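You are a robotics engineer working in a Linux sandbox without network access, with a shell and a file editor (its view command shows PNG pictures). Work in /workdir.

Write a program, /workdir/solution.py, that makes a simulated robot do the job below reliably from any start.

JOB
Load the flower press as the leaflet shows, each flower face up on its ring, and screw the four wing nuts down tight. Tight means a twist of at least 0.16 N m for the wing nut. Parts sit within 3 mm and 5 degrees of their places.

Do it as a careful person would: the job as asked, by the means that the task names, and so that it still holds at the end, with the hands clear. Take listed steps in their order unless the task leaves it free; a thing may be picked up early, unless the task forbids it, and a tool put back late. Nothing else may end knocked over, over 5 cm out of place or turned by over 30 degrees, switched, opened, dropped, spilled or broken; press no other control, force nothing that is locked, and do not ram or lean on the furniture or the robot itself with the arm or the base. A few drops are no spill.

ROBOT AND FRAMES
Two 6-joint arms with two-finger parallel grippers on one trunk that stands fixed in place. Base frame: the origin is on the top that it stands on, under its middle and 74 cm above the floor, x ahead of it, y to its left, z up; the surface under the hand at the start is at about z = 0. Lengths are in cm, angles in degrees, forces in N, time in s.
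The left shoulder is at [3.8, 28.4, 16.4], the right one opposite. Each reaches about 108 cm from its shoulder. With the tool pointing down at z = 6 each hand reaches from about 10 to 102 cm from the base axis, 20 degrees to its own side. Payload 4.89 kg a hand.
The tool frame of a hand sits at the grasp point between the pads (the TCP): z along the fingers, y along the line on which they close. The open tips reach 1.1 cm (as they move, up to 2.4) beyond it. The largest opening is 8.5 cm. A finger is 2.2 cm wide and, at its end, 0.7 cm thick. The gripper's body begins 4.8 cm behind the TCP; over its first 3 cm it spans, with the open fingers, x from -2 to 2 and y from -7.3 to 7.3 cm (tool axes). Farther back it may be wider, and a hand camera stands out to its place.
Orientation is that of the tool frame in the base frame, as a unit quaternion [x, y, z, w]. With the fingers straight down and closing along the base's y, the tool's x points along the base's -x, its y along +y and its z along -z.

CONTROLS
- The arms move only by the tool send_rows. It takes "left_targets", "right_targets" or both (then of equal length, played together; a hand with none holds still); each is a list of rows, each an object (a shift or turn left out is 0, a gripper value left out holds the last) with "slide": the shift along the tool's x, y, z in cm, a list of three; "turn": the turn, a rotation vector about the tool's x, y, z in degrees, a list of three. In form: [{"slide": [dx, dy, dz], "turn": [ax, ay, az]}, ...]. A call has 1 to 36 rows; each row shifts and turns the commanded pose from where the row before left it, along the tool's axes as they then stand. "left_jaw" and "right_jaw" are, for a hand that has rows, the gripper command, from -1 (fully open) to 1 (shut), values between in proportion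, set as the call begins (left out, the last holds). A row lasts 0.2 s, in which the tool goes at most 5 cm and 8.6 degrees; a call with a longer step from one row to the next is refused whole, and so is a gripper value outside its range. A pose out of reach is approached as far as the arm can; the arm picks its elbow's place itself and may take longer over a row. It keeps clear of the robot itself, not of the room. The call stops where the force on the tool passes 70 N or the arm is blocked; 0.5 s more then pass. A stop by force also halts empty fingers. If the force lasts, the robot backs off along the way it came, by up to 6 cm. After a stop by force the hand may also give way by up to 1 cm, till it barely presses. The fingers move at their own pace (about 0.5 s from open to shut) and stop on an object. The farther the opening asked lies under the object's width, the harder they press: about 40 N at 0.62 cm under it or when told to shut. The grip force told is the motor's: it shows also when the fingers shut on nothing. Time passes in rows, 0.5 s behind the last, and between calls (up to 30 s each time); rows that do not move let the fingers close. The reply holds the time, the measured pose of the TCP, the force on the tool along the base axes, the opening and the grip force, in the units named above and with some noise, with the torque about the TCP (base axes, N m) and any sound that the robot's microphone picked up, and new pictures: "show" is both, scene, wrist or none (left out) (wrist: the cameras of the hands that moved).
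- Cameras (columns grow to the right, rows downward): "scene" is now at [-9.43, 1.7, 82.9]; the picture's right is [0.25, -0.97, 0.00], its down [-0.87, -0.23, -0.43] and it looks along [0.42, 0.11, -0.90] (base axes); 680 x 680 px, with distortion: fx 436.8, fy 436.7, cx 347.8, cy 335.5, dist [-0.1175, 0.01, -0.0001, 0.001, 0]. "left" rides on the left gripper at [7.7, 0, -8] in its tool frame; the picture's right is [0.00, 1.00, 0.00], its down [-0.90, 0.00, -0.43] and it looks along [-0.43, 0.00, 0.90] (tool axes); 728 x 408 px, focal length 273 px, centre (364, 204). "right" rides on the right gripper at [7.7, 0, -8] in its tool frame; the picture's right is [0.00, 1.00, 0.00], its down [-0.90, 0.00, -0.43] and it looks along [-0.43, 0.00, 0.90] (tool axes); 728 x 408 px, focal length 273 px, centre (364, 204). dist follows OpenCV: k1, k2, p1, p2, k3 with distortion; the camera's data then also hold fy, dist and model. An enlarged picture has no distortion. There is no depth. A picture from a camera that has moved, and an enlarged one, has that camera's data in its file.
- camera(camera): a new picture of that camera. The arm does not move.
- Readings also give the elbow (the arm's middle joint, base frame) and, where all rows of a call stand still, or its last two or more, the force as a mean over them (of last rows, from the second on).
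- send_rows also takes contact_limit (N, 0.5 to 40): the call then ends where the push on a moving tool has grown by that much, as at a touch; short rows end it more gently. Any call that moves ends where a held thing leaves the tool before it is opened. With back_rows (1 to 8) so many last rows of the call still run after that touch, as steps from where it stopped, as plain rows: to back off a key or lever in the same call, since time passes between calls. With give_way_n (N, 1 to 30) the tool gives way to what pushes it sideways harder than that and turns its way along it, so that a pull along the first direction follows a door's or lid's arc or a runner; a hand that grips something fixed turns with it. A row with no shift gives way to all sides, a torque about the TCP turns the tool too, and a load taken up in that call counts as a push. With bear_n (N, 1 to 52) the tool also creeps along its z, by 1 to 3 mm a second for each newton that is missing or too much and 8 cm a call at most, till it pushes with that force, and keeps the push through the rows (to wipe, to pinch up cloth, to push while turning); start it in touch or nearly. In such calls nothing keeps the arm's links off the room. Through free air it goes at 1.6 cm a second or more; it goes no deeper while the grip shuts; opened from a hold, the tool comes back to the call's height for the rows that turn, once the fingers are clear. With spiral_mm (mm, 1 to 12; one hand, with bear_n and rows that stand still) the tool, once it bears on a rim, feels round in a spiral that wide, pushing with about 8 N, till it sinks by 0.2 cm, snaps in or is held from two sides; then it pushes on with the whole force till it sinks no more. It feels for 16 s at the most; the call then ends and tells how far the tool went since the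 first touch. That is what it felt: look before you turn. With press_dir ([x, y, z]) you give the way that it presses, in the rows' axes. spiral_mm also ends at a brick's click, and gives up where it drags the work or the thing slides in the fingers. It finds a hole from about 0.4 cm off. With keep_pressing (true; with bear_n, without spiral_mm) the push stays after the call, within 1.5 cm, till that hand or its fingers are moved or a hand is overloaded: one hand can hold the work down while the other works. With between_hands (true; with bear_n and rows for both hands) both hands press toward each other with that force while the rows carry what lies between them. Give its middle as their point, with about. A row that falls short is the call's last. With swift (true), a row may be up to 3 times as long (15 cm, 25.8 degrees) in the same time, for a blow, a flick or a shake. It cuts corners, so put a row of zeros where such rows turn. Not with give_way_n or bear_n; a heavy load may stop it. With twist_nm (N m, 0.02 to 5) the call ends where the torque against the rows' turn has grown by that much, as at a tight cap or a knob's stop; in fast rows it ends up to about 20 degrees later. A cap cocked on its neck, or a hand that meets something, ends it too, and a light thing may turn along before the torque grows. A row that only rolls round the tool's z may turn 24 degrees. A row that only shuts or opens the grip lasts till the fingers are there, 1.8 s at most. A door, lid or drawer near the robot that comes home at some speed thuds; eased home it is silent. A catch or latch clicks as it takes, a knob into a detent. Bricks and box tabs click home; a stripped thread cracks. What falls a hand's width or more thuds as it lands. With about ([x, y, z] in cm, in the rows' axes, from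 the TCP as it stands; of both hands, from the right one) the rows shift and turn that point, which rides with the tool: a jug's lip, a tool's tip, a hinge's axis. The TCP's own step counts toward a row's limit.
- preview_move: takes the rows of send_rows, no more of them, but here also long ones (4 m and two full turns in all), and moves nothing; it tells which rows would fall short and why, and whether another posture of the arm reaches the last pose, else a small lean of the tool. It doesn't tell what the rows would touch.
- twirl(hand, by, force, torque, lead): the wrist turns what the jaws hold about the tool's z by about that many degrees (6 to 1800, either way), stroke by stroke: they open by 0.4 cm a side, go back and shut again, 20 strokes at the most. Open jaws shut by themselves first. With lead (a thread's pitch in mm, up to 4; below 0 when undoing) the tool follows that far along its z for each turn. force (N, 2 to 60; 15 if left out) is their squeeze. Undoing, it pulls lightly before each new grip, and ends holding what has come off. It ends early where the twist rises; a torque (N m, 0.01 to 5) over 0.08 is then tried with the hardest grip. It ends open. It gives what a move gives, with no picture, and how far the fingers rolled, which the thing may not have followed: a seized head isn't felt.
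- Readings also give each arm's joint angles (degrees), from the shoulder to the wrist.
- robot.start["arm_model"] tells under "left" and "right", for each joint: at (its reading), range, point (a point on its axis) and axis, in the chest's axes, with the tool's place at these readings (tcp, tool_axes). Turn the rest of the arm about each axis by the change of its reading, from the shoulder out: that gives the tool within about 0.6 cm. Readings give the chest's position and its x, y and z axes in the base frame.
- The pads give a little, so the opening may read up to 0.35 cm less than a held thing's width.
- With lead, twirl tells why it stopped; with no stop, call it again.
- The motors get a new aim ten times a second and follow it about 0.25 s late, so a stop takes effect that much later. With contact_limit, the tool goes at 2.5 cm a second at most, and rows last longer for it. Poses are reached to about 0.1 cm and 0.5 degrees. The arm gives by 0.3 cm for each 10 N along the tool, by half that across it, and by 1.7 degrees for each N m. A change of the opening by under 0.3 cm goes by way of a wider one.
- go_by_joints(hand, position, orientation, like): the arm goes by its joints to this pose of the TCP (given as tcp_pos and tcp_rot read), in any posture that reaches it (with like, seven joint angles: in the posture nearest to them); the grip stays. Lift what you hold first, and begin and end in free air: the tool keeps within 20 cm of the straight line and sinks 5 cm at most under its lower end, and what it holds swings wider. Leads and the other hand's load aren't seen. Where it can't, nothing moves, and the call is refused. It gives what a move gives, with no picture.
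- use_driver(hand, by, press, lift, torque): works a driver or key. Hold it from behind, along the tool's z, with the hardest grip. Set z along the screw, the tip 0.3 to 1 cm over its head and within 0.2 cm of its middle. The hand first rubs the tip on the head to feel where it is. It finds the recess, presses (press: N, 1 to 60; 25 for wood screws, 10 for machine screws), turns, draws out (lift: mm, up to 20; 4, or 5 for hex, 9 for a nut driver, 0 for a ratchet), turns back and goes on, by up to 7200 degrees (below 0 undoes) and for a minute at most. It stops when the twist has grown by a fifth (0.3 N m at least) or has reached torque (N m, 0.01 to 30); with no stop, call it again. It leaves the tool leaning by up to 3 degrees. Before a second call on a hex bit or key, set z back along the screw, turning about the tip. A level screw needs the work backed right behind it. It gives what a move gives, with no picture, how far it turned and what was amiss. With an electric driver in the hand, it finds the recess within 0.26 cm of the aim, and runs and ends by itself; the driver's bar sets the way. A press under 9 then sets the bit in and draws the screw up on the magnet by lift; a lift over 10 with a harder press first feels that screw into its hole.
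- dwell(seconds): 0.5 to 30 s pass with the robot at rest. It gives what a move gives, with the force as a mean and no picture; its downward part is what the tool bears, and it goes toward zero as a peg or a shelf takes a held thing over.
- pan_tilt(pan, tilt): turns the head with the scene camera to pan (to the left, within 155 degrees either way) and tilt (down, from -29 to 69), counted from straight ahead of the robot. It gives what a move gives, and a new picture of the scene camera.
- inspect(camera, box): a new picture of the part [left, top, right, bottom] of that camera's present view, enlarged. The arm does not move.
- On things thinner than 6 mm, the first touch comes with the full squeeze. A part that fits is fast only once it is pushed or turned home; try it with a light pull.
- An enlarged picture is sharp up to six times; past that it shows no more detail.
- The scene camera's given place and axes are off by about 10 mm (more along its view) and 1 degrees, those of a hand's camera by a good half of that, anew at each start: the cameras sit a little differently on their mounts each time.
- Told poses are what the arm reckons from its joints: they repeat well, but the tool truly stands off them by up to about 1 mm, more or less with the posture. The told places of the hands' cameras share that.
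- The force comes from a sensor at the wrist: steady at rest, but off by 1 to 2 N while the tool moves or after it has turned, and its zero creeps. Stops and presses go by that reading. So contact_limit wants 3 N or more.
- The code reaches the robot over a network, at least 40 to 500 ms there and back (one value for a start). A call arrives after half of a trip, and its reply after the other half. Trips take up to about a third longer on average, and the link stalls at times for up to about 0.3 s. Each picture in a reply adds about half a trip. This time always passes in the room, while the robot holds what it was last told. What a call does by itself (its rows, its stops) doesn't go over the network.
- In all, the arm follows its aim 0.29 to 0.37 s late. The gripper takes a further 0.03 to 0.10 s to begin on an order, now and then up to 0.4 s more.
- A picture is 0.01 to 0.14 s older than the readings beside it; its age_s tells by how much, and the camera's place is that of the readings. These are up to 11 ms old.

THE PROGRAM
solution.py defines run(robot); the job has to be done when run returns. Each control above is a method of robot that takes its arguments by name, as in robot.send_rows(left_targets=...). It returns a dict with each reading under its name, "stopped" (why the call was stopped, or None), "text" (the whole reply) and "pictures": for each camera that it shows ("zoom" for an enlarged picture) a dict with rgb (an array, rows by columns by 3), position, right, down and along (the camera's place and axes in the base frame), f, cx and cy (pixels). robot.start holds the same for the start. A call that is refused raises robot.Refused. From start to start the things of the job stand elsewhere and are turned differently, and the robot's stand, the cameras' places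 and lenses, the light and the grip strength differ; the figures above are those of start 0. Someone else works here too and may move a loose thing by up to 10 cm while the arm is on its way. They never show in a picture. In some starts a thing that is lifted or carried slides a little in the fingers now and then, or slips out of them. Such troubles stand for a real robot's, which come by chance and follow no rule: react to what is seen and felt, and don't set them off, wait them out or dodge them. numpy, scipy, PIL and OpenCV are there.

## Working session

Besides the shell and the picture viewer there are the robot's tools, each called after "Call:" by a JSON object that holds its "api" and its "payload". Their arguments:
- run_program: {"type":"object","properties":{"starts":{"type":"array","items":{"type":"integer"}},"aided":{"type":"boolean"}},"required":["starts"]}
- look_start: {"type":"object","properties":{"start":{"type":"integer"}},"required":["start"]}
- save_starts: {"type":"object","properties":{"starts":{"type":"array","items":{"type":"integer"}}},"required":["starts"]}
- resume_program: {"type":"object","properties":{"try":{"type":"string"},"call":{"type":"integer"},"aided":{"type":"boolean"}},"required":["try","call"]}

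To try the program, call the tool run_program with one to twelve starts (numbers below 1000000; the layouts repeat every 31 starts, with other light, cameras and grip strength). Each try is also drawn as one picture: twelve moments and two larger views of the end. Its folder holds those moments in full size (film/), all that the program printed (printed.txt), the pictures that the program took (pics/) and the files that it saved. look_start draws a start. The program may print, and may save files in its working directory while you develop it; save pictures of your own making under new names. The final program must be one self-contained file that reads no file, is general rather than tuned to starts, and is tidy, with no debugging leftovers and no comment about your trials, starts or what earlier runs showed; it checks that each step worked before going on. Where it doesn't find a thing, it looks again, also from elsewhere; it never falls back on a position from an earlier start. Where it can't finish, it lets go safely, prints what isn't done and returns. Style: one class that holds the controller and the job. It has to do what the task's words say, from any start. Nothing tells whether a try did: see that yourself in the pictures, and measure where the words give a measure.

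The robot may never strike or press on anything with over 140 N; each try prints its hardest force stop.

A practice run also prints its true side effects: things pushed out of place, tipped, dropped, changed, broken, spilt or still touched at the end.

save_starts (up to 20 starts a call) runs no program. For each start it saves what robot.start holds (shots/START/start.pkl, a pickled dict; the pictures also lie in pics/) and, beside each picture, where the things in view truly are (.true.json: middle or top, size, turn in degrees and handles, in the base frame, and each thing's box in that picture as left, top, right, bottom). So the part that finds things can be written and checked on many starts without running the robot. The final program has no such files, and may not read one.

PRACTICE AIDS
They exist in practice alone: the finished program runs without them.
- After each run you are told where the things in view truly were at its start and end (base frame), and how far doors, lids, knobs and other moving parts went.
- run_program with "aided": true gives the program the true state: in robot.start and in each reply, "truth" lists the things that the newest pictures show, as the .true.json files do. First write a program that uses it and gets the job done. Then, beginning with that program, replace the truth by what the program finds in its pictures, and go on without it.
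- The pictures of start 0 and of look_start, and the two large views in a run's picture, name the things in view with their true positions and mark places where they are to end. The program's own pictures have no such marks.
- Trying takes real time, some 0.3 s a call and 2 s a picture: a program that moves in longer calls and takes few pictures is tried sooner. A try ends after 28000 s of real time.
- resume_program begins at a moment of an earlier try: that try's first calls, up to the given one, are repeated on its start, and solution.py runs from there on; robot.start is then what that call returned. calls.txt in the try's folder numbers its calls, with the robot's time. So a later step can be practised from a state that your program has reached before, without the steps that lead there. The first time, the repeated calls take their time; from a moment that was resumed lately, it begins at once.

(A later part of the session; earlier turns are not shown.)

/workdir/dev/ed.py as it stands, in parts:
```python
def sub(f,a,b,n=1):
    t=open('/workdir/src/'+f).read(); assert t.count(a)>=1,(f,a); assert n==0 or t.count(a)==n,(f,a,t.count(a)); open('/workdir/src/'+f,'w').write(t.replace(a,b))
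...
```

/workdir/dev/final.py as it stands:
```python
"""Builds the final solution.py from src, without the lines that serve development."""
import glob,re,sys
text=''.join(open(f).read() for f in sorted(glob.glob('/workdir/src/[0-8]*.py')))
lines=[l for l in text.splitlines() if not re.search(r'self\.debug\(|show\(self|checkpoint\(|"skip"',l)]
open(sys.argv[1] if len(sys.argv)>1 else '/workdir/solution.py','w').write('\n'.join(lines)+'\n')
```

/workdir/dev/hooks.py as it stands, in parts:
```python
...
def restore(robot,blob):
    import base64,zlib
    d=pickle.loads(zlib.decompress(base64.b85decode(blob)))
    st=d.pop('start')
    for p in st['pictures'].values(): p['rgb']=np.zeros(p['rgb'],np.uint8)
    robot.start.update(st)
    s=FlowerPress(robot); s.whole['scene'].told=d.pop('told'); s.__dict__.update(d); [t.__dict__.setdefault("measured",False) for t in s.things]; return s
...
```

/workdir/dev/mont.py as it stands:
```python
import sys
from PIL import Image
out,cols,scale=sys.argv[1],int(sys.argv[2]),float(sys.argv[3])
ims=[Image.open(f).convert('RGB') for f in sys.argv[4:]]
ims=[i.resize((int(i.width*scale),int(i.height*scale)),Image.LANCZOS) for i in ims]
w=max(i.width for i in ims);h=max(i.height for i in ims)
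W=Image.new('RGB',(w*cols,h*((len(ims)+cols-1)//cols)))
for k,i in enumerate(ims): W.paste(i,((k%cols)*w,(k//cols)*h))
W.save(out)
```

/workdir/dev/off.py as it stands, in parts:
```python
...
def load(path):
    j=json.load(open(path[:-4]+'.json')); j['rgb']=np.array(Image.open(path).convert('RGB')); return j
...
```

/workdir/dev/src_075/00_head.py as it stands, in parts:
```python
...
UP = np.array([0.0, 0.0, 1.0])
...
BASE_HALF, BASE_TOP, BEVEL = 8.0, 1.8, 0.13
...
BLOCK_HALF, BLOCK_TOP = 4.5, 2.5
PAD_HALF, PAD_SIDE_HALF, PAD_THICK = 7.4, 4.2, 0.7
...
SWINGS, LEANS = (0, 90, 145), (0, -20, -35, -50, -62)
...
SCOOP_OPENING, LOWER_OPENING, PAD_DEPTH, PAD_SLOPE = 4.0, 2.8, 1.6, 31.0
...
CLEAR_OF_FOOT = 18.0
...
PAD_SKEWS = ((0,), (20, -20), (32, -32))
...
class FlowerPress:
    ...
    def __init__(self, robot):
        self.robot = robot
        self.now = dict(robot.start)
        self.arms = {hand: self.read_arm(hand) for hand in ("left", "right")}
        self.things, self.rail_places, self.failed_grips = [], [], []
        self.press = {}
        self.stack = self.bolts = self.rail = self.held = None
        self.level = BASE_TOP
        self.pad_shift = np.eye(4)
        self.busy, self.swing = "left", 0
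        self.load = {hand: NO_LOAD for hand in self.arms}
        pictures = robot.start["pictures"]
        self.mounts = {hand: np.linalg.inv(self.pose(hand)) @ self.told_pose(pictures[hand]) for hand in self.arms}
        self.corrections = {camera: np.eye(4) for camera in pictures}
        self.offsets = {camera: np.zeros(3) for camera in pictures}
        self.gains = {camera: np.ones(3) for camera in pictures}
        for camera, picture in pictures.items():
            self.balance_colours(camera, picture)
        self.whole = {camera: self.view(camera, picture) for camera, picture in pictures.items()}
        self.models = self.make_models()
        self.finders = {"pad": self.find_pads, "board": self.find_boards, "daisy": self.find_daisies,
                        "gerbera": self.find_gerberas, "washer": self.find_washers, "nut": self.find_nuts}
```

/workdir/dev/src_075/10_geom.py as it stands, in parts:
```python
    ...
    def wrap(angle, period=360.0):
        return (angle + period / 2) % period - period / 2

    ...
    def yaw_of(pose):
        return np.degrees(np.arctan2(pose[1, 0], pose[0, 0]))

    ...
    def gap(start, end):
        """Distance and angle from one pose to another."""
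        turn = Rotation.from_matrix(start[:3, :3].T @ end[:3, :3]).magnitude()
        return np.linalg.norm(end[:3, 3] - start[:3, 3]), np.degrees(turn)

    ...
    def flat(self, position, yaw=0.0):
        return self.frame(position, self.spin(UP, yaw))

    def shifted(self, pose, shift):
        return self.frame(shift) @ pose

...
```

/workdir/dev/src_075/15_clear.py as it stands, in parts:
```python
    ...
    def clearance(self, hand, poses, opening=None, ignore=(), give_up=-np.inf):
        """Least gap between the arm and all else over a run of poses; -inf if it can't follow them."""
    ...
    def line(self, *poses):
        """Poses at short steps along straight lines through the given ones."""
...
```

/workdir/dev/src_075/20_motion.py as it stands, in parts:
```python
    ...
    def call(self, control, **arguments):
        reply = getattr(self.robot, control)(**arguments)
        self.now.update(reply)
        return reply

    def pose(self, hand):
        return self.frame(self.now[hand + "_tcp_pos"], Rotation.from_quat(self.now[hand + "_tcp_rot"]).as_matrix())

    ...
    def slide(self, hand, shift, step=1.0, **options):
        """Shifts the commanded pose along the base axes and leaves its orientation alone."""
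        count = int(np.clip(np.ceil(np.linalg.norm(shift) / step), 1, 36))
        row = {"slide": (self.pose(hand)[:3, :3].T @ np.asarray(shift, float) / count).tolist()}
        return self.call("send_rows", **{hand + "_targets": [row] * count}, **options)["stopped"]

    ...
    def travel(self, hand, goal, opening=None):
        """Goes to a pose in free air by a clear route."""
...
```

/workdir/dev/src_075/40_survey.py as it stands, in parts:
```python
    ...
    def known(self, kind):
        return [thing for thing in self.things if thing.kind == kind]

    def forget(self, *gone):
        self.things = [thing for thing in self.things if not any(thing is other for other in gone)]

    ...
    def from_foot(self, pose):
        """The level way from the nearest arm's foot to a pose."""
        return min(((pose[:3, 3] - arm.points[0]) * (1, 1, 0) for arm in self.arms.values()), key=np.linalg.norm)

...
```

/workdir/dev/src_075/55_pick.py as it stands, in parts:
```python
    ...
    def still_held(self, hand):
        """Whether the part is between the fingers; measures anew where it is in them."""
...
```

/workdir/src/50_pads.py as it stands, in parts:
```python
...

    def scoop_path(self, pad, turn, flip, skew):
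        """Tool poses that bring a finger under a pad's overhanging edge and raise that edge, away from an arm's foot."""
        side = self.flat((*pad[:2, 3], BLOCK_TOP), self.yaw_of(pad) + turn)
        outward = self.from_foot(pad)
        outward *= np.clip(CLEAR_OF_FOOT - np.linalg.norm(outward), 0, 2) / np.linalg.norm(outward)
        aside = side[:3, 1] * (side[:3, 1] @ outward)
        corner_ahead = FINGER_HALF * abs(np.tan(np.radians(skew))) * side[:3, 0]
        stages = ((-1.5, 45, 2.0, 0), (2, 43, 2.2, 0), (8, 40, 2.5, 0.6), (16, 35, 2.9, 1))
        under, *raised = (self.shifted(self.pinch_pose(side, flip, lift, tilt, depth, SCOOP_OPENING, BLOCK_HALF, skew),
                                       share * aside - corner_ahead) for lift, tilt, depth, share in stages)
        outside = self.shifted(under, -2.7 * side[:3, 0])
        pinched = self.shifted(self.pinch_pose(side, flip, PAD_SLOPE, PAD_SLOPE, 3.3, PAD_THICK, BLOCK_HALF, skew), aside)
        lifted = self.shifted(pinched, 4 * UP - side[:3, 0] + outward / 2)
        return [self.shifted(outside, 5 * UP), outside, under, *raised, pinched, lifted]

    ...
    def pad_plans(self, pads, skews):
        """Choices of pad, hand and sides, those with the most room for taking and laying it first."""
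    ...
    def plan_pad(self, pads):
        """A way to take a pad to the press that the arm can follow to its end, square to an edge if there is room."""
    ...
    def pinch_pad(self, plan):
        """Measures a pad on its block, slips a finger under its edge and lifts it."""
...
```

View /workdir/runs/075_start1008/film.png

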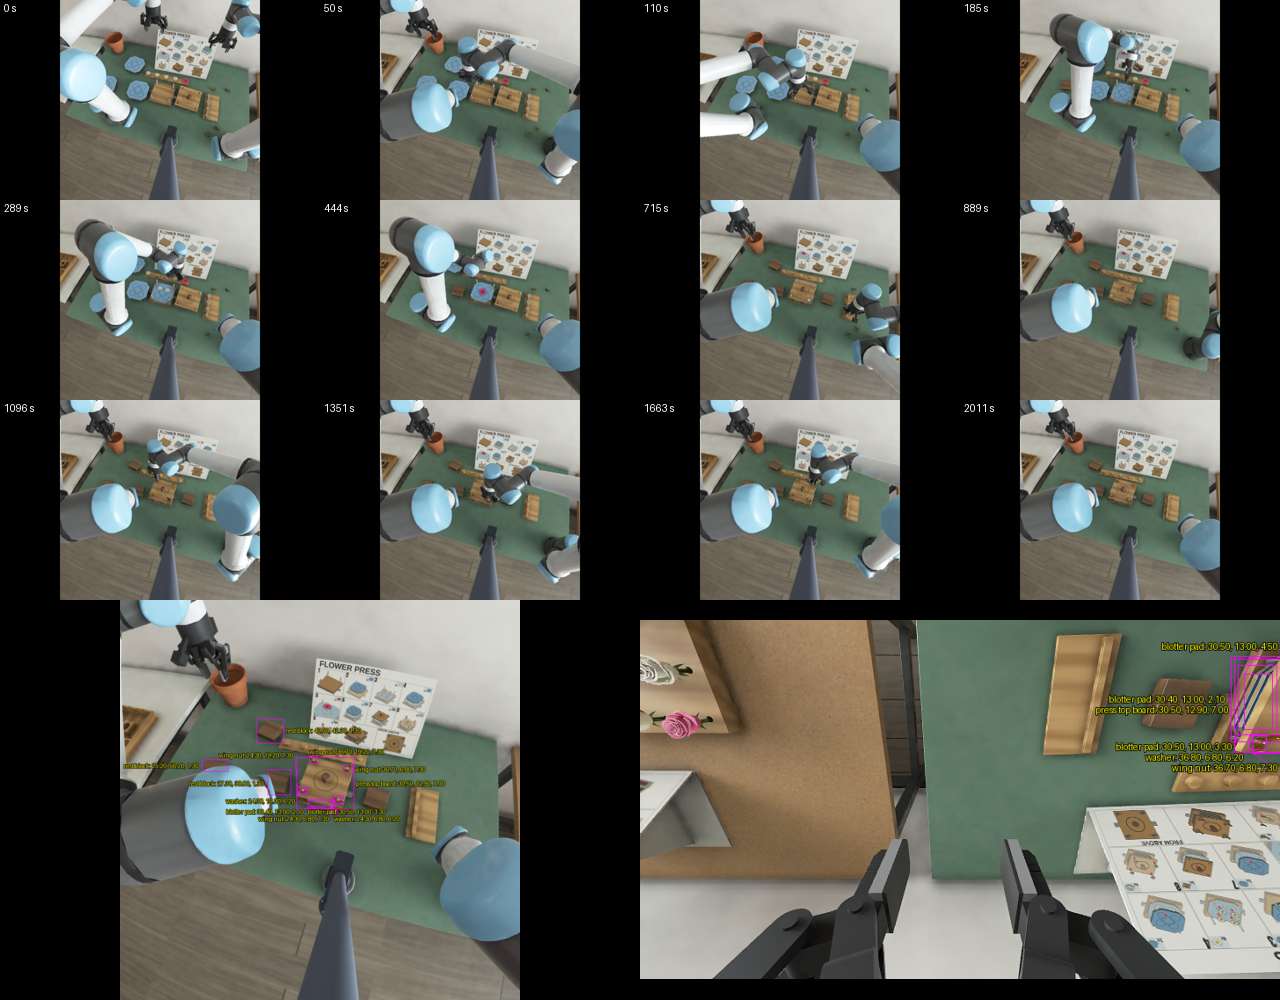

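```bash
cd /workdir && cat dev/ed.py; ls src; grep -n "def pad_plans" -A48 src/50*.py | cut -c1-170; grep -n "def pinch_pad" -A26 src/50*.py | cut -c1-170; P=runs/075_start1008/pics; python3 dev/mont.py /tmp/m.png 3 0.7 $P/344_zoom.png $P/354_left.png $P/358_zoom.png $P/366_left.png $P/371_zoom.png $P/379_left.png $P/383_zoom.png; awk '$2>415 && $2<520' runs/075_start1008/calls.txt | tr '\n' ';'; python3 - <<'E'
import json
for n in "344_zoom 354_left 358_zoom 366_left 371_zoom 379_left 383_zoom".split():
    d=json.load(open(f'/workdir/runs/075_start1008/pics/{n}.json'))
    print(n,d['position'],d['along'])
E
```

```text
def sub(f,a,b,n=1):
    t=open('/workdir/src/'+f).read(); assert t.count(a)>=1,(f,a); assert n==0 or t.count(a)==n,(f,a,t.count(a)); open('/workdir/src/'+f,'w').write(t.replace(a,b))
def swap(f,start,end,new):
    t=open('/workdir/src/'+f).read(); a=t.index(start); b=t.index(end,a); open('/workdir/src/'+f,'w').write(t[:a]+new+t[b:])
00_head.py
10_geom.py
15_clear.py
20_motion.py
30_vision.py
35_find.py
40_survey.py
50_pads.py
55_pick.py
60_board.py
65_bolts.py
80_job.py
55:    def pad_plans(self, pads, skews):
56-        """Choices of pad, hand and sides, those with the most room for taking and laying it first."""
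57-        plans = []
58-        for hand, flip, skew in product(self.arms, (1, -1), skews):
59-            grip, load = self.pad_grip(flip, skew)
60-            seats = []
61-            for turn in (0, 90, 180, 270):
62-                seat = self.pad_seat(hand, turn, self.level)
63-                hover = self.pad_hover(seat, grip)
64-                path = self.line(hover, *self.lowering_path(seat, flip, PAD_DEPTH))
65-                room = self.clearance(hand, path, LOWER_OPENING, (self.stack, "table", "parked"), -0.6)
66-                if room > -0.6:
67-                    seats.append((min(room, self.in_view(hand, hover, seat[:3, 3]) - 4), seat, hover))
68-            for pad, turn in product(pads, (0, 90, 180, 270)):
69-                path = self.scoop_path(pad.pose, turn, flip, skew)
70-                steps = self.line(*path[:3], *path[-2:])
71-                if self.clearance(hand, steps, SCOOP_OPENING, (pad, "parked"), -0.6) > -0.6:
72-                    free = self.clearance(hand, steps, SCOOP_OPENING, (pad, "table", "parked"))
73-                    self.load[hand] = load
74-                    lifted = self.clearance(hand, path[-1:], PAD_THICK, (pad, "parked")) + 0.8
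75-                    self.load[hand] = NO_LOAD
76-                    for room, seat, hover in seats if lifted > -0.6 else ():
77-                        change = np.abs(self.inverse(hand, hover) - self.inverse(hand, path[-1])).max()
78-                        plans.append(SimpleNamespace(merit=min(room, free, lifted, 1.5) - change / 200, pad=pad, hand=hand,
79-                                                     flip=flip, turn=turn, skew=skew, seat=seat, hover=hover, path=path))
80-        return sorted(plans, key=lambda plan: -plan.merit)
81-
82-    def plan_pad(self, pads):
83-        """A way to take a pad to the press that the arm can follow to its end, square to an edge if there is room."""
84-        for skews, least, self.swing in product(PAD_SKEWS, (-0.5, -np.inf), SWINGS):
85-            for plan in takewhile(lambda plan: plan.merit > least, self.pad_plans(pads, skews)[:15]):
86-                hand = plan.hand
87-                self.take_over(hand)
88-                self.load[hand] = self.pad_grip(plan.flip, plan.skew)[1]
89-                carry = next(self.routes(hand, plan.path[-1], plan.hover, PAD_THICK, (plan.pad,)), None)
90-                self.load[hand] = NO_LOAD
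91-                lowering = self.lowering_path(self.shifted(plan.seat, -0.3 * UP - 0.5 * plan.seat[:3, 0]), plan.flip, PAD_DEPTH)
92-                if carry and self.way_to(hand, *plan.path, *carry[1:], *lowering, opening=SCOOP_OPENING):
93-                    return plan
94-        raise RuntimeError("no hand has room to take a pad to the press")
95-
96-    def measure_pad(self, hand, pad):
97-        """Corrects the pose of a pad on its block; a pad that isn't there is forgotten."""
98-        expected = self.flat((*pad.pose[:2, 3], BLOCK_TOP + PAD_THICK), self.yaw_of(pad.pose))
99-        pad.pose, share = self.fit([self.zoom(hand, pad.pose[:3, 3], 8)], "pad", expected)
100-        self.debug("close", share, self.coordinates(pad.pose))
101-        if share < 0.5:
102-            self.forget(pad)
103-            raise RuntimeError("a pad is not where it was")
119:    def pinch_pad(self, plan):
120-        """Measures a pad on its block, slips a finger under its edge and lifts it."""
121-        hand, pad = plan.hand, plan.pad
122-        self.travel(hand, plan.path[0], SCOOP_OPENING)
123-        self.measure_pad(hand, pad)
124-        path = self.scoop_path(pad.pose, plan.turn, plan.flip, plan.skew)
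125-        self.move(hand, *path[:2], contact_limit=10)
126-        self.require(not self.now["stopped"] and not self.move(hand, path[2], step=0.8, contact_limit=8),
127-                     "a finger does not get under the pad")
128-        self.move(hand, *path[3:-1], step=1.3, swing=4)
129-        grip, spheres = self.pad_grip(plan.flip, plan.skew)
130-        self.held = SimpleNamespace(hand=hand, kind="pad", pose=grip, width=PAD_THICK, back=path[:-3:-1],
131-                                    opening=SCOOP_OPENING, away=path[-3::-1], watched=False)
132-        self.set_jaws(hand, 0)
133-        self.move(hand, path[-1], step=1.5)
134-        if not self.still_held(hand):
135-            self.slide(hand, 4 * UP, step=1.5)
136-        pad.kind, pad.pose = "block", self.shifted(pad.pose, -PAD_THICK * UP)
137-        self.require(self.still_held(hand), "the pad did not come along")
138-        self.load[hand] = spheres
139-
140-    def hold_on_pad(self):
141-        """How far the fingers reach over the held pad's edge, where along it, and how far they will drag it back."""
142-        x, y, _ = self.apply(np.linalg.inv(self.held.pose), (0, 0, self.tip_reach(PAD_THICK)))
143-        return PAD_HALF + x, y, np.clip((PAD_HALF + x - 1.4) / 4, 0, 0.2)
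144-
145-    def lower_pad(self, hand, seat):
292 417.5 s send_rows;293 419.3 s send_rows;294 419.6 s inspect;295 421.2 s send_rows;296 422.4 s send_rows;297 424.0 s send_rows;298 425.7 s send_rows;299 426.1 s preview_move;300 426.5 s preview_move;301 428.8 s send_rows;302 429.2 s inspect;303 430.3 s preview_move;304 430.7 s preview_move;305 434.2 s send_rows;306 434.6 s inspect;307 438.0 s send_rows;308 440.4 s send_rows;309 441.8 s send_rows;310 443.5 s send_rows;311 445.6 s send_rows;312 446.1 s preview_move;313 446.5 s preview_move;314 449.1 s send_rows;315 449.5 s camera;316 451.3 s preview_move;317 451.7 s preview_move;318 454.2 s send_rows;319 454.7 s inspect;320 458.3 s send_rows;321 459.7 s send_rows;322 461.6 s send_rows;323 463.6 s send_rows;324 463.9 s preview_move;325 464.3 s preview_move;326 466.9 s send_rows;327 467.2 s camera;328 469.4 s preview_move;329 469.8 s preview_move;330 472.4 s send_rows;331 472.8 s inspect;332 476.3 s send_rows;333 477.6 s send_rows;334 479.4 s send_rows;335 481.4 s send_rows;336 481.8 s preview_move;337 482.2 s preview_move;338 484.7 s send_rows;339 485.1 s camera;340 487.0 s preview_move;341 487.4 s preview_move;342 490.0 s send_rows;343 490.3 s inspect;344 493.7 s send_rows;345 495.8 s send_rows;346 498.0 s send_rows;347 499.6 s send_rows;348 501.2 s send_rows;349 501.7 s preview_move;350 506.5 s send_rows;351 506.9 s inspect;352 508.7 s send_rows;353 510.8 s send_rows;354 511.1 s inspect;355 513.0 s send_rows;356 514.4 s send_rows;357 518.6 s send_rows;344_zoom [38.9, 29.39, 14.29] [0.5426, 0.5466, -0.6379]
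354_left [47.16, 33.25, 34.99] [-0.0091, -0.0028, -0.9999]
358_zoom [38.89, 29.48, 14.32] [0.5427, 0.5471, -0.6372]
366_left [46.73, 30.9, 34.94] [-0.0055, -0.0063, -1.0]
371_zoom [38.74, 29.56, 14.35] [0.5376, 0.548, -0.6409]
379_left [46.67, 30.88, 35.01] [-0.0049, -0.003, -1.0]
383_zoom [38.82, 29.57, 14.29] [0.5401, 0.549, -0.6379]
```

View /tmp/m.png

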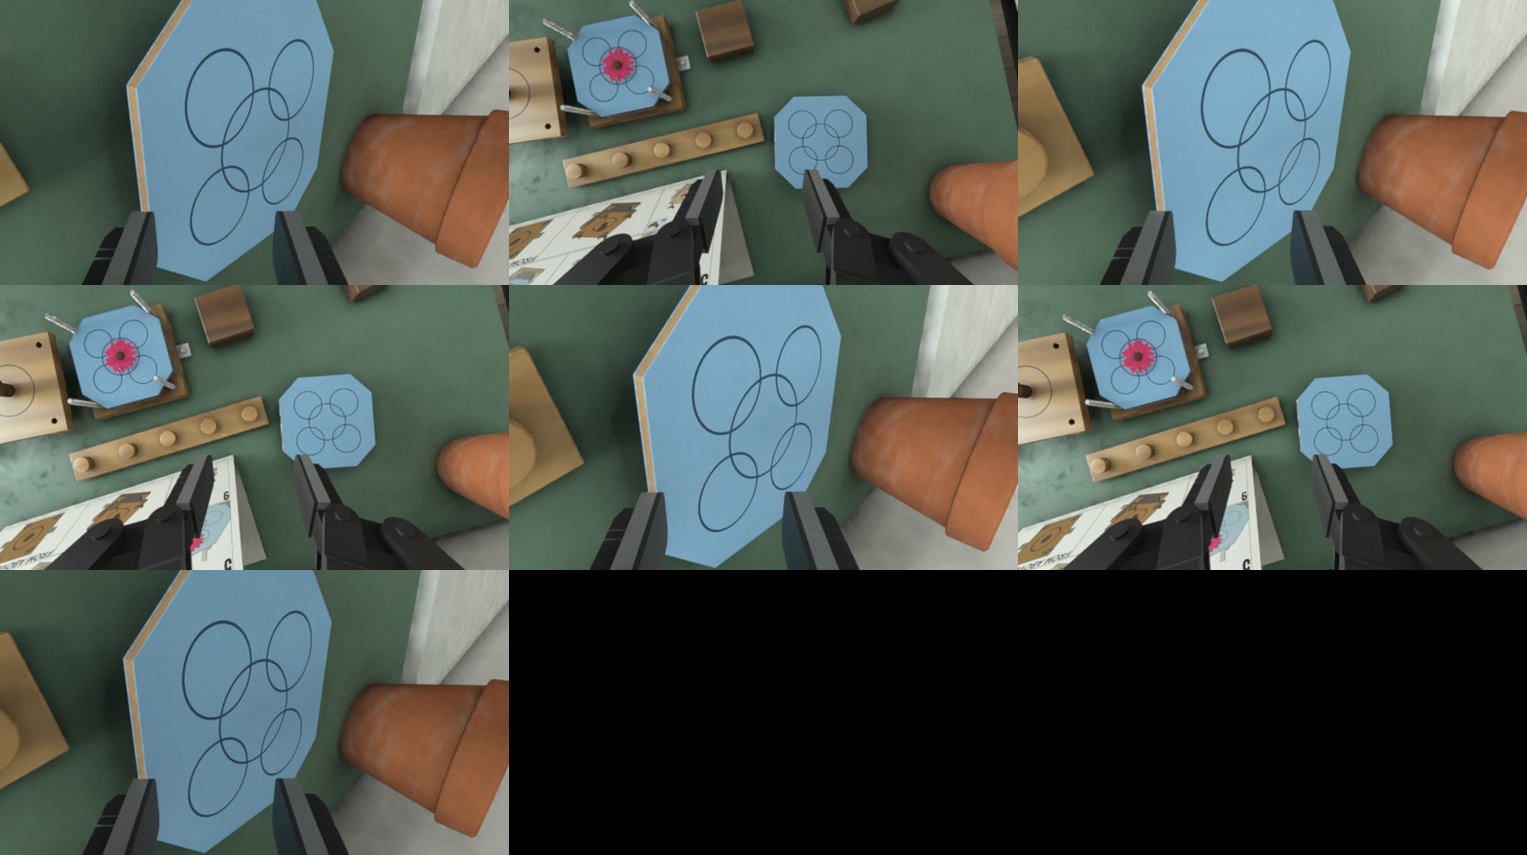

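```bash
cd /workdir && diff -r src dev/src_075 && cat > dev/e92.py <<'E'
exec(open('/workdir/dev/ed.py').read())
sub('00_head.py',"self.things, self.rail_places, self.failed_grips = [], [], []","self.things, self.rail_places, self.failed_grips, self.failed_sides = [], [], [], []")
sub('50_pads.py','''    def scoop_path(self, pad, turn, flip, skew):
''','''    def pad_side(self, pad, turn):
        return self.flat((*pad[:2, 3], BLOCK_TOP), self.yaw_of(pad) + turn)

    def scoop_risk(self, pad, turn):
        """What speaks against taking a pad from a side: an arm's foot in the way of its rising part, and misses there."""
        side, outward = self.pad_side(pad, turn), self.from_foot(pad)
        distance = np.linalg.norm(outward)
        misses = sum(np.less(self.gap(side, tried), (6, 45)).all() for tried in self.failed_sides)
        return max(0, CLEAR_OF_FOOT - distance) * (1 + side[:3, 0] @ outward / distance) + 0.75 * misses

    def scoop_path(self, pad, turn, flip, skew):
''')
sub('50_pads.py','''        side = self.flat((*pad[:2, 3], BLOCK_TOP), self.yaw_of(pad) + turn)
        outward = self.from_foot(pad)
''','''        side, outward = self.pad_side(pad, turn), self.from_foot(pad)
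''')
sub('50_pads.py','''    def pad_plans(self, pads, skews):
        """Choices of pad, hand and sides, those with the most room for taking and laying it first."""
        plans = []
''','''    def pad_plans(self, pads, skews, bearable):
        """Choices of pad, hand and sides of a bearable risk, those with the most room for taking and laying it first."""
        plans = []
''')
sub('50_pads.py','''                steps = self.line(*path[:3], *path[-2:])
                if self.clearance(hand, steps, SCOOP_OPENING, (pad, "parked"), -0.6) > -0.6:
''','''                steps, risk = self.line(*path[:3], *path[-2:]), self.scoop_risk(pad.pose, turn)
                if risk < bearable and self.clearance(hand, steps, SCOOP_OPENING, (pad, "parked"), -0.6) > -0.6:
''')
sub('50_pads.py','''                        plans.append(SimpleNamespace(merit=min(room, free, lifted, 1.5) - change / 200, pad=pad, hand=hand,
                                                     flip=flip, turn=turn, skew=skew, seat=seat, hover=hover, path=path))
''','''                        merit = min(room, free, lifted, 1.5) - change / 200 - risk
                        plans.append(SimpleNamespace(merit=merit, pad=pad, hand=hand, flip=flip, turn=turn, skew=skew,
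                                                     seat=seat, hover=hover, path=path))
''')
sub('50_pads.py','''        for skews, least, self.swing in product(PAD_SKEWS, (-0.5, -np.inf), SWINGS):
            for plan in takewhile(lambda plan: plan.merit > least, self.pad_plans(pads, skews)[:15]):
''','''        for bearable, skews, least, self.swing in product((1, np.inf), PAD_SKEWS, (-0.5, -np.inf), SWINGS):
            for plan in takewhile(lambda plan: plan.merit > least, self.pad_plans(pads, skews, bearable)[:15]):
''')
sub('50_pads.py','''        path = self.scoop_path(pad.pose, plan.turn, plan.flip, plan.skew)
''','''        self.failed_sides.append(self.pad_side(pad.pose, plan.turn))
        path = self.scoop_path(pad.pose, plan.turn, plan.flip, plan.skew)
''')
sub('50_pads.py','''"the pad did not come along")
''','''"the pad did not come along")
        self.failed_sides.pop()
''')
E
python3 dev/e92.py && cat > /tmp/plans2.py <<'E'
import sys,glob,pickle,zlib,base64,time,os
os.chdir('/tmp')
src=''.join(open(f).read() for f in sorted(glob.glob('/workdir/src/[0-8]*.py')))+open('/workdir/dev/hooks.py').read()
exec(src)
cks={}
for ck in sorted(glob.glob('/workdir/runs/0[6-7]*/ck_s1_*.pkl')):
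    cks[int(ck.split('_start')[1].split('/')[0])%31]=ck
for n,ck in sorted(cks.items()):
    d=pickle.load(open(ck,'rb'))
    st=pickle.load(open(f'/workdir/shots/{n if n<26 else 0}/start.pkl','rb'))
    R=SimpleNamespace(start=st,Refused=Exception)
    s=restore(R,base64.b85encode(zlib.compress(pickle.dumps(d))).decode())
    pads=s.known('pad')
    print(n,sorted(round(float(np.linalg.norm(s.from_foot(p.pose))),1) for p in pads))
    for pad in pads:
        out=s.from_foot(pad.pose); r=np.linalg.norm(out)
        if r<CLEAR_OF_FOOT or (n==16 and pad.pose[0,3]>40):
            kinds=[p.kind for p in pads]
            for p in pads:
                if p is not pad: p.kind='block'
            if n==16:
                s.forget(*s.known('daisy'),*s.known('gerbera'))
            for level in (BASE_TOP,BASE_TOP+1.4):
              s.level=level
              for miss in range(3 if n==16 else 1):
                plans=s.pad_plans([pad],(0,),1)
                seen={}
                for p in plans: seen.setdefault((p.hand,p.turn),(round(float(p.merit),2),round(float(-s.pad_side(pad.pose,p.turn)[:3,0]@out/r),2)))
                print('    ',round(r,1),level,'misses',miss,seen)
                if n==16 and plans: s.failed_sides.append(s.pad_side(pad.pose,plans[0].turn))
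              s.failed_sides=[]
            for p in pads: p.kind='pad'
E
timeout 200 python3 /tmp/plans2.py
```

```text
1 [21.5, 25.3, 45.5]
2 [21.1, 27.6, 43.3]
3 [18.0, 25.7, 41.5]
     18.0 1.8 misses 0 {('left', 90): (1.17, 0.34), ('left', 180): (1.16, 0.94), ('right', 90): (0.23, 0.34)}
     18.0 3.2 misses 0 {('left', 90): (1.17, 0.34), ('left', 180): (1.16, 0.94), ('right', 90): (0.23, 0.34)}
5 [20.2, 22.5, 49.2]
6 [16.5, 23.8, 38.4]
     16.5 1.8 misses 0 {('left', 90): (0.81, 0.95)}
     16.5 3.2 misses 0 {('left', 90): (0.81, 0.95)}
9 [17.8, 21.8, 38.6]
     17.8 1.8 misses 0 {('left', 180): (1.18, 0.98), ('left', 270): (0.19, 0.22), ('right', 90): (-0.16, -0.22), ('left', 90): (-0.16, -0.22)}
     17.8 3.2 misses 0 {('left', 180): (1.19, 0.98), ('left', 270): (0.19, 0.22), ('right', 90): (-0.16, -0.22), ('left', 90): (-0.16, -0.22)}
10 [22.2, 24.6, 45.7]
11 [24.3, 44.2, 52.9]
12 [23.5, 27.1, 44.1]
13 [24.2, 33.3, 45.5]
16 [23.9, 24.0, 43.1]
     43.1 1.8 misses 0 {('left', 0): (1.07, -0.19), ('right', 0): (-0.3, -0.19)}
     43.1 1.8 misses 1 {('left', 0): (0.32, -0.19), ('right', 0): (-1.05, -0.19)}
     43.1 1.8 misses 2 {}
     43.1 3.2 misses 0 {('left', 0): (1.07, -0.19), ('right', 0): (-0.3, -0.19)}
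     43.1 3.2 misses 1 {('left', 0): (0.32, -0.19), ('right', 0): (-1.05, -0.19)}
     43.1 3.2 misses 2 {}
17 [22.5, 22.7, 45.0]
18 [22.1, 22.6, 37.7]
19 [20.2, 33.4, 43.0]
20 [20.6, 21.0, 38.7]
21 [22.2, 30.4, 47.5]
22 [21.5, 21.8, 47.8]
23 [20.3, 24.8, 41.7]
24 [19.2, 20.6, 45.4]
25 [18.5, 20.0, 44.5]
26 [22.0, 33.5, 48.0]
27 [15.9, 21.5, 46.1]
     15.9 1.8 misses 0 {('left', 180): (1.12, 0.99)}
     15.9 3.2 misses 0 {('left', 180): (1.12, 0.99)}
28 [22.6, 37.0, 45.4]
29 [18.0, 26.8, 45.1]
30 [18.6, 22.7, 41.6]
```

```bash
cd /workdir && cat >> /tmp/plans2.py <<'E'
E
python3 - <<'E'
t=open('/tmp/plans2.py').read()
t=t.replace("for n,ck in sorted(cks.items()):","for n,ck in [(16,cks[16])]:").replace("plans=s.pad_plans([pad],(0,),1)","plans=s.pad_plans([pad],(0,),1) or s.pad_plans([pad],(20,-20),1) or s.pad_plans([pad],(32,-32),1)").replace("(p.hand,p.turn)","(p.hand,p.turn,p.skew)").replace("range(3 if","range(6 if").replace("(BASE_TOP,BASE_TOP+1.4)","(BASE_TOP+2.4,)")
open('/tmp/plans3.py','w').write(t)
E
timeout 100 python3 /tmp/plans3.py; python3 dev/final.py; python3 dev/lint.py; diff dev/solution_075.py solution.py; python3 -m py_compile solution.py
```

```text
16 [23.9, 24.0, 43.1]
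     43.1 4.2 misses 0 {('left', 0, 0): (1.07, -0.19), ('right', 0, 0): (-0.28, -0.19)}
     43.1 4.2 misses 1 {('left', 0, 0): (0.32, -0.19), ('right', 0, 0): (-1.03, -0.19)}
     43.1 4.2 misses 2 {}
     43.1 4.2 misses 3 {}
     43.1 4.2 misses 4 {}
     43.1 4.2 misses 5 {}
1976 lines; long: []
100c100
<         self.things, self.rail_places, self.failed_grips = [], [], []
---
>         self.things, self.rail_places, self.failed_grips, self.failed_sides = [], [], [], []
1166a1167,1176
>     def pad_side(self, pad, turn):
>         return self.flat((*pad[:2, 3], BLOCK_TOP), self.yaw_of(pad) + turn)
> 
>     def scoop_risk(self, pad, turn):
>         """What speaks against taking a pad from a side: an arm's foot in the way of its rising part, and misses there."""
>         side, outward = self.pad_side(pad, turn), self.from_foot(pad)
>         distance = np.linalg.norm(outward)
>         misses = sum(np.less(self.gap(side, tried), (6, 45)).all() for tried in self.failed_sides)
>         return max(0, CLEAR_OF_FOOT - distance) * (1 + side[:3, 0] @ outward / distance) + 0.75 * misses
> 
1169,1170c1179
<         side = self.flat((*pad[:2, 3], BLOCK_TOP), self.yaw_of(pad) + turn)
<         outward = self.from_foot(pad)
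---
>         side, outward = self.pad_side(pad, turn), self.from_foot(pad)
1206,1207c1215,1216
<     def pad_plans(self, pads, skews):
<         """Choices of pad, hand and sides, those with the most room for taking and laying it first."""
---
>     def pad_plans(self, pads, skews, bearable):
>         """Choices of pad, hand and sides of a bearable risk, those with the most room for taking and laying it first."""
1221,1222c1230,1231
<                 steps = self.line(*path[:3], *path[-2:])
<                 if self.clearance(hand, steps, SCOOP_OPENING, (pad, "parked"), -0.6) > -0.6:
---
>                 steps, risk = self.line(*path[:3], *path[-2:]), self.scoop_risk(pad.pose, turn)
>                 if risk < bearable and self.clearance(hand, steps, SCOOP_OPENING, (pad, "parked"), -0.6) > -0.6:
1229,1230c1238,1240
<                         plans.append(SimpleNamespace(merit=min(room, free, lifted, 1.5) - change / 200, pad=pad, hand=hand,
<                                                      flip=flip, turn=turn, skew=skew, seat=seat, hover=hover, path=path))
---
>                         merit = min(room, free, lifted, 1.5) - change / 200 - risk
>                         plans.append(SimpleNamespace(merit=merit, pad=pad, hand=hand, flip=flip, turn=turn, skew=skew,
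>                                                      seat=seat, hover=hover, path=path))
1235,1236c1245,1246
<         for skews, least, self.swing in product(PAD_SKEWS, (-0.5, -np.inf), SWINGS):
<             for plan in takewhile(lambda plan: plan.merit > least, self.pad_plans(pads, skews)[:15]):
---
>         for bearable, skews, least, self.swing in product((1, np.inf), PAD_SKEWS, (-0.5, -np.inf), SWINGS):
>             for plan in takewhile(lambda plan: plan.merit > least, self.pad_plans(pads, skews, bearable)[:15]):
1272a1283
>         self.failed_sides.append(self.pad_side(pad.pose, plan.turn))
1286a1298
>         self.failed_sides.pop()
```

```bash
cd /workdir && cat > dev/e93.py <<'E'
exec(open('/workdir/dev/ed.py').read())
sub('50_pads.py',"outside = self.shifted(under, -2.7 * side[:3, 0])","outside = self.shifted(under, 1.4 * UP - 2.7 * side[:3, 0])")
sub('50_pads.py',"return [self.shifted(outside, 5 * UP), outside,","return [self.shifted(outside, 3.6 * UP), outside,")
E
python3 dev/e93.py && cat > dev/d4.py <<'E'
def run(robot):
    s=restore(robot,BLOB); hand='left'
    def tr(tag):
        rep=s.call('camera',camera='left')
        pads=[t for t in rep['truth'] if 'pad' in t['name'] and t['centre'][1]>38]
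        print(tag,'tcp',s.now['left_tcp_pos'],'F',s.now['left_wrist_force'],'w',s.now['left_width'],s.now['left_finger_force'],[(t['centre'],t['yaw'],t.get('tilt')) for t in pads])
        return pads[0]
    first=min(s.known('pad'),key=lambda p:p.pose[0,3]); first.kind='block'
    s.forget(*s.known('daisy')); s.level=BASE_TOP+PAD_THICK; s.stack.pose=s.shifted(s.stack.pose,1.2*UP)
    s.slide(hand,10*UP,step=2)
    pad=min(s.known('pad'),key=lambda p:p.pose[0,3])
    plan=s.plan_pad([pad]); print(plan.hand,plan.turn,plan.flip,plan.skew,plan.merit)
    def measure(hand,pad):
        t=tr('hover'); yaw=s.yaw_of(pad.pose); pad.pose=s.flat((*t['centre'][:2],BLOCK_TOP+PAD_THICK),yaw+s.wrap(t['yaw']-yaw,90))
    s.measure_pad=measure
    s.pinch_pad(plan); tr('lifted'); print(s.failed_sides)
    s.travel(hand,plan.hover); print('carried',s.still_held(hand))
E
dev/mk.sh dev/d4.py runs/073_start27/ck_s1_*.pkl
```

```text
(no output)
```

Call:
{"api": "resume_program", "payload": {"try": "075_start1019", "call": 282, "aided": true}}

```text
start 1019: the program ran to its end; ended at 349 s after 13 calls; force stops 0; side effects: press pad1 is still touched; picture: runs/079_start1019/film.png
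truly, at the start (base frame, cm): blotter pad middle [13.3, 21.7, 2.9], turned -99.0 degrees; blotter pad middle [21.8, 44.0, 2.9], turned -91.0 degrees; blotter pad middle [50.9, 31.6, 2.9], turned -99.0 degrees; daisy head middle [39.8, 9.4, 2.3], turned -91.0 degrees; daisy head middle [39.7, 2.2, 2.3], turned -91.0 degrees; daisy head middle [39.7, -5.0, 2.3], turned -91.0 degrees; daisy head middle [39.6, -12.2, 2.3], turned -91.0 degrees; gerbera head middle [39.5, -20.2, 2.3], turned -91.0 degrees; press top board middle [24.7, -9.6, 4.6], turned -105.0 degrees; washer middle [9.3, -25.0, 1.9], turned -98.0 degrees; washer middle [14.3, -25.7, 1.9], turned -98.0 degrees; washer middle [19.2, -26.4, 1.9], turned -98.0 degrees; washer middle [24.2, -27.1, 1.9], turned -98.0 degrees; wing nut middle [35.2, -26.9, 1.0], turned 172.0 degrees; wing nut middle [23.4, -42.3, 1.0], turned -148.0 degrees; wing nut middle [36.2, -40.1, 1.0], turned -130.0 degrees
truly, at the end (base frame, cm): blotter pad middle [25.5, 8.0, 2.2], turned -90.0 degrees; blotter pad middle [24.9, 7.8, 13.5], turned -90.0 degrees; blotter pad middle [50.9, 31.6, 2.9], turned -99.0 degrees; daisy head middle [22.5, 5.1, 2.8], turned -166.0 degrees; daisy head middle [28.4, 10.9, 2.8], turned 179.0 degrees; daisy head middle [28.3, 5.1, 2.8], turned -76.0 degrees; gerbera head middle [39.5, -20.2, 2.3], turned -91.0 degrees; press top board middle [24.7, -9.6, 4.6], turned -105.0 degrees; washer middle [9.3, -25.0, 1.9], turned -98.0 degrees; washer middle [14.3, -25.7, 1.9], turned -98.0 degrees; washer middle [19.2, -26.4, 1.9], turned -98.0 degrees; washer middle [24.2, -27.1, 1.9], turned -98.0 degrees; wing nut middle [35.2, -26.9, 1.0], turned 172.0 degrees; wing nut middle [23.4, -42.3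, 1.0], turned -148.0 degrees; wing nut middle [36.2, -40.1, 1.0], turned -130.0 degrees; wing nut middle [6.3, -16.4, 1.0], turned 132.0 degrees
left 180 -1 0 1.1011702450008831
hover tcp [30.54, 43.87, 8.7] F [-0.3, 0.3, 0.2] w 4.0 0.1 [([21.8, 44.0, 2.9], -91.0, 0)]
lifted tcp [28.58, 44.35, 12.36] F [1.5, 0.2, -4.5] w 0.8 40.3 [([21.8, 44.3, 7.5], -90.0, 37)]
[]
carried True
```

```bash
cd /workdir && python3 dev/final.py; python3 dev/lint.py; python3 -m py_compile solution.py; diff dev/solution_075.py solution.py | grep -c '^[<>]'; tail -4 solution.py
```

```text
1976 lines; long: []
38


def run(robot):
    FlowerPress(robot).work()
```

```bash
cd /workdir && cp solution.py dev/solution_080.py && rm -rf dev/src_080 && cp -r src dev/src_080 && grep -c "debug\|open(" solution.py
```

```text
0
```

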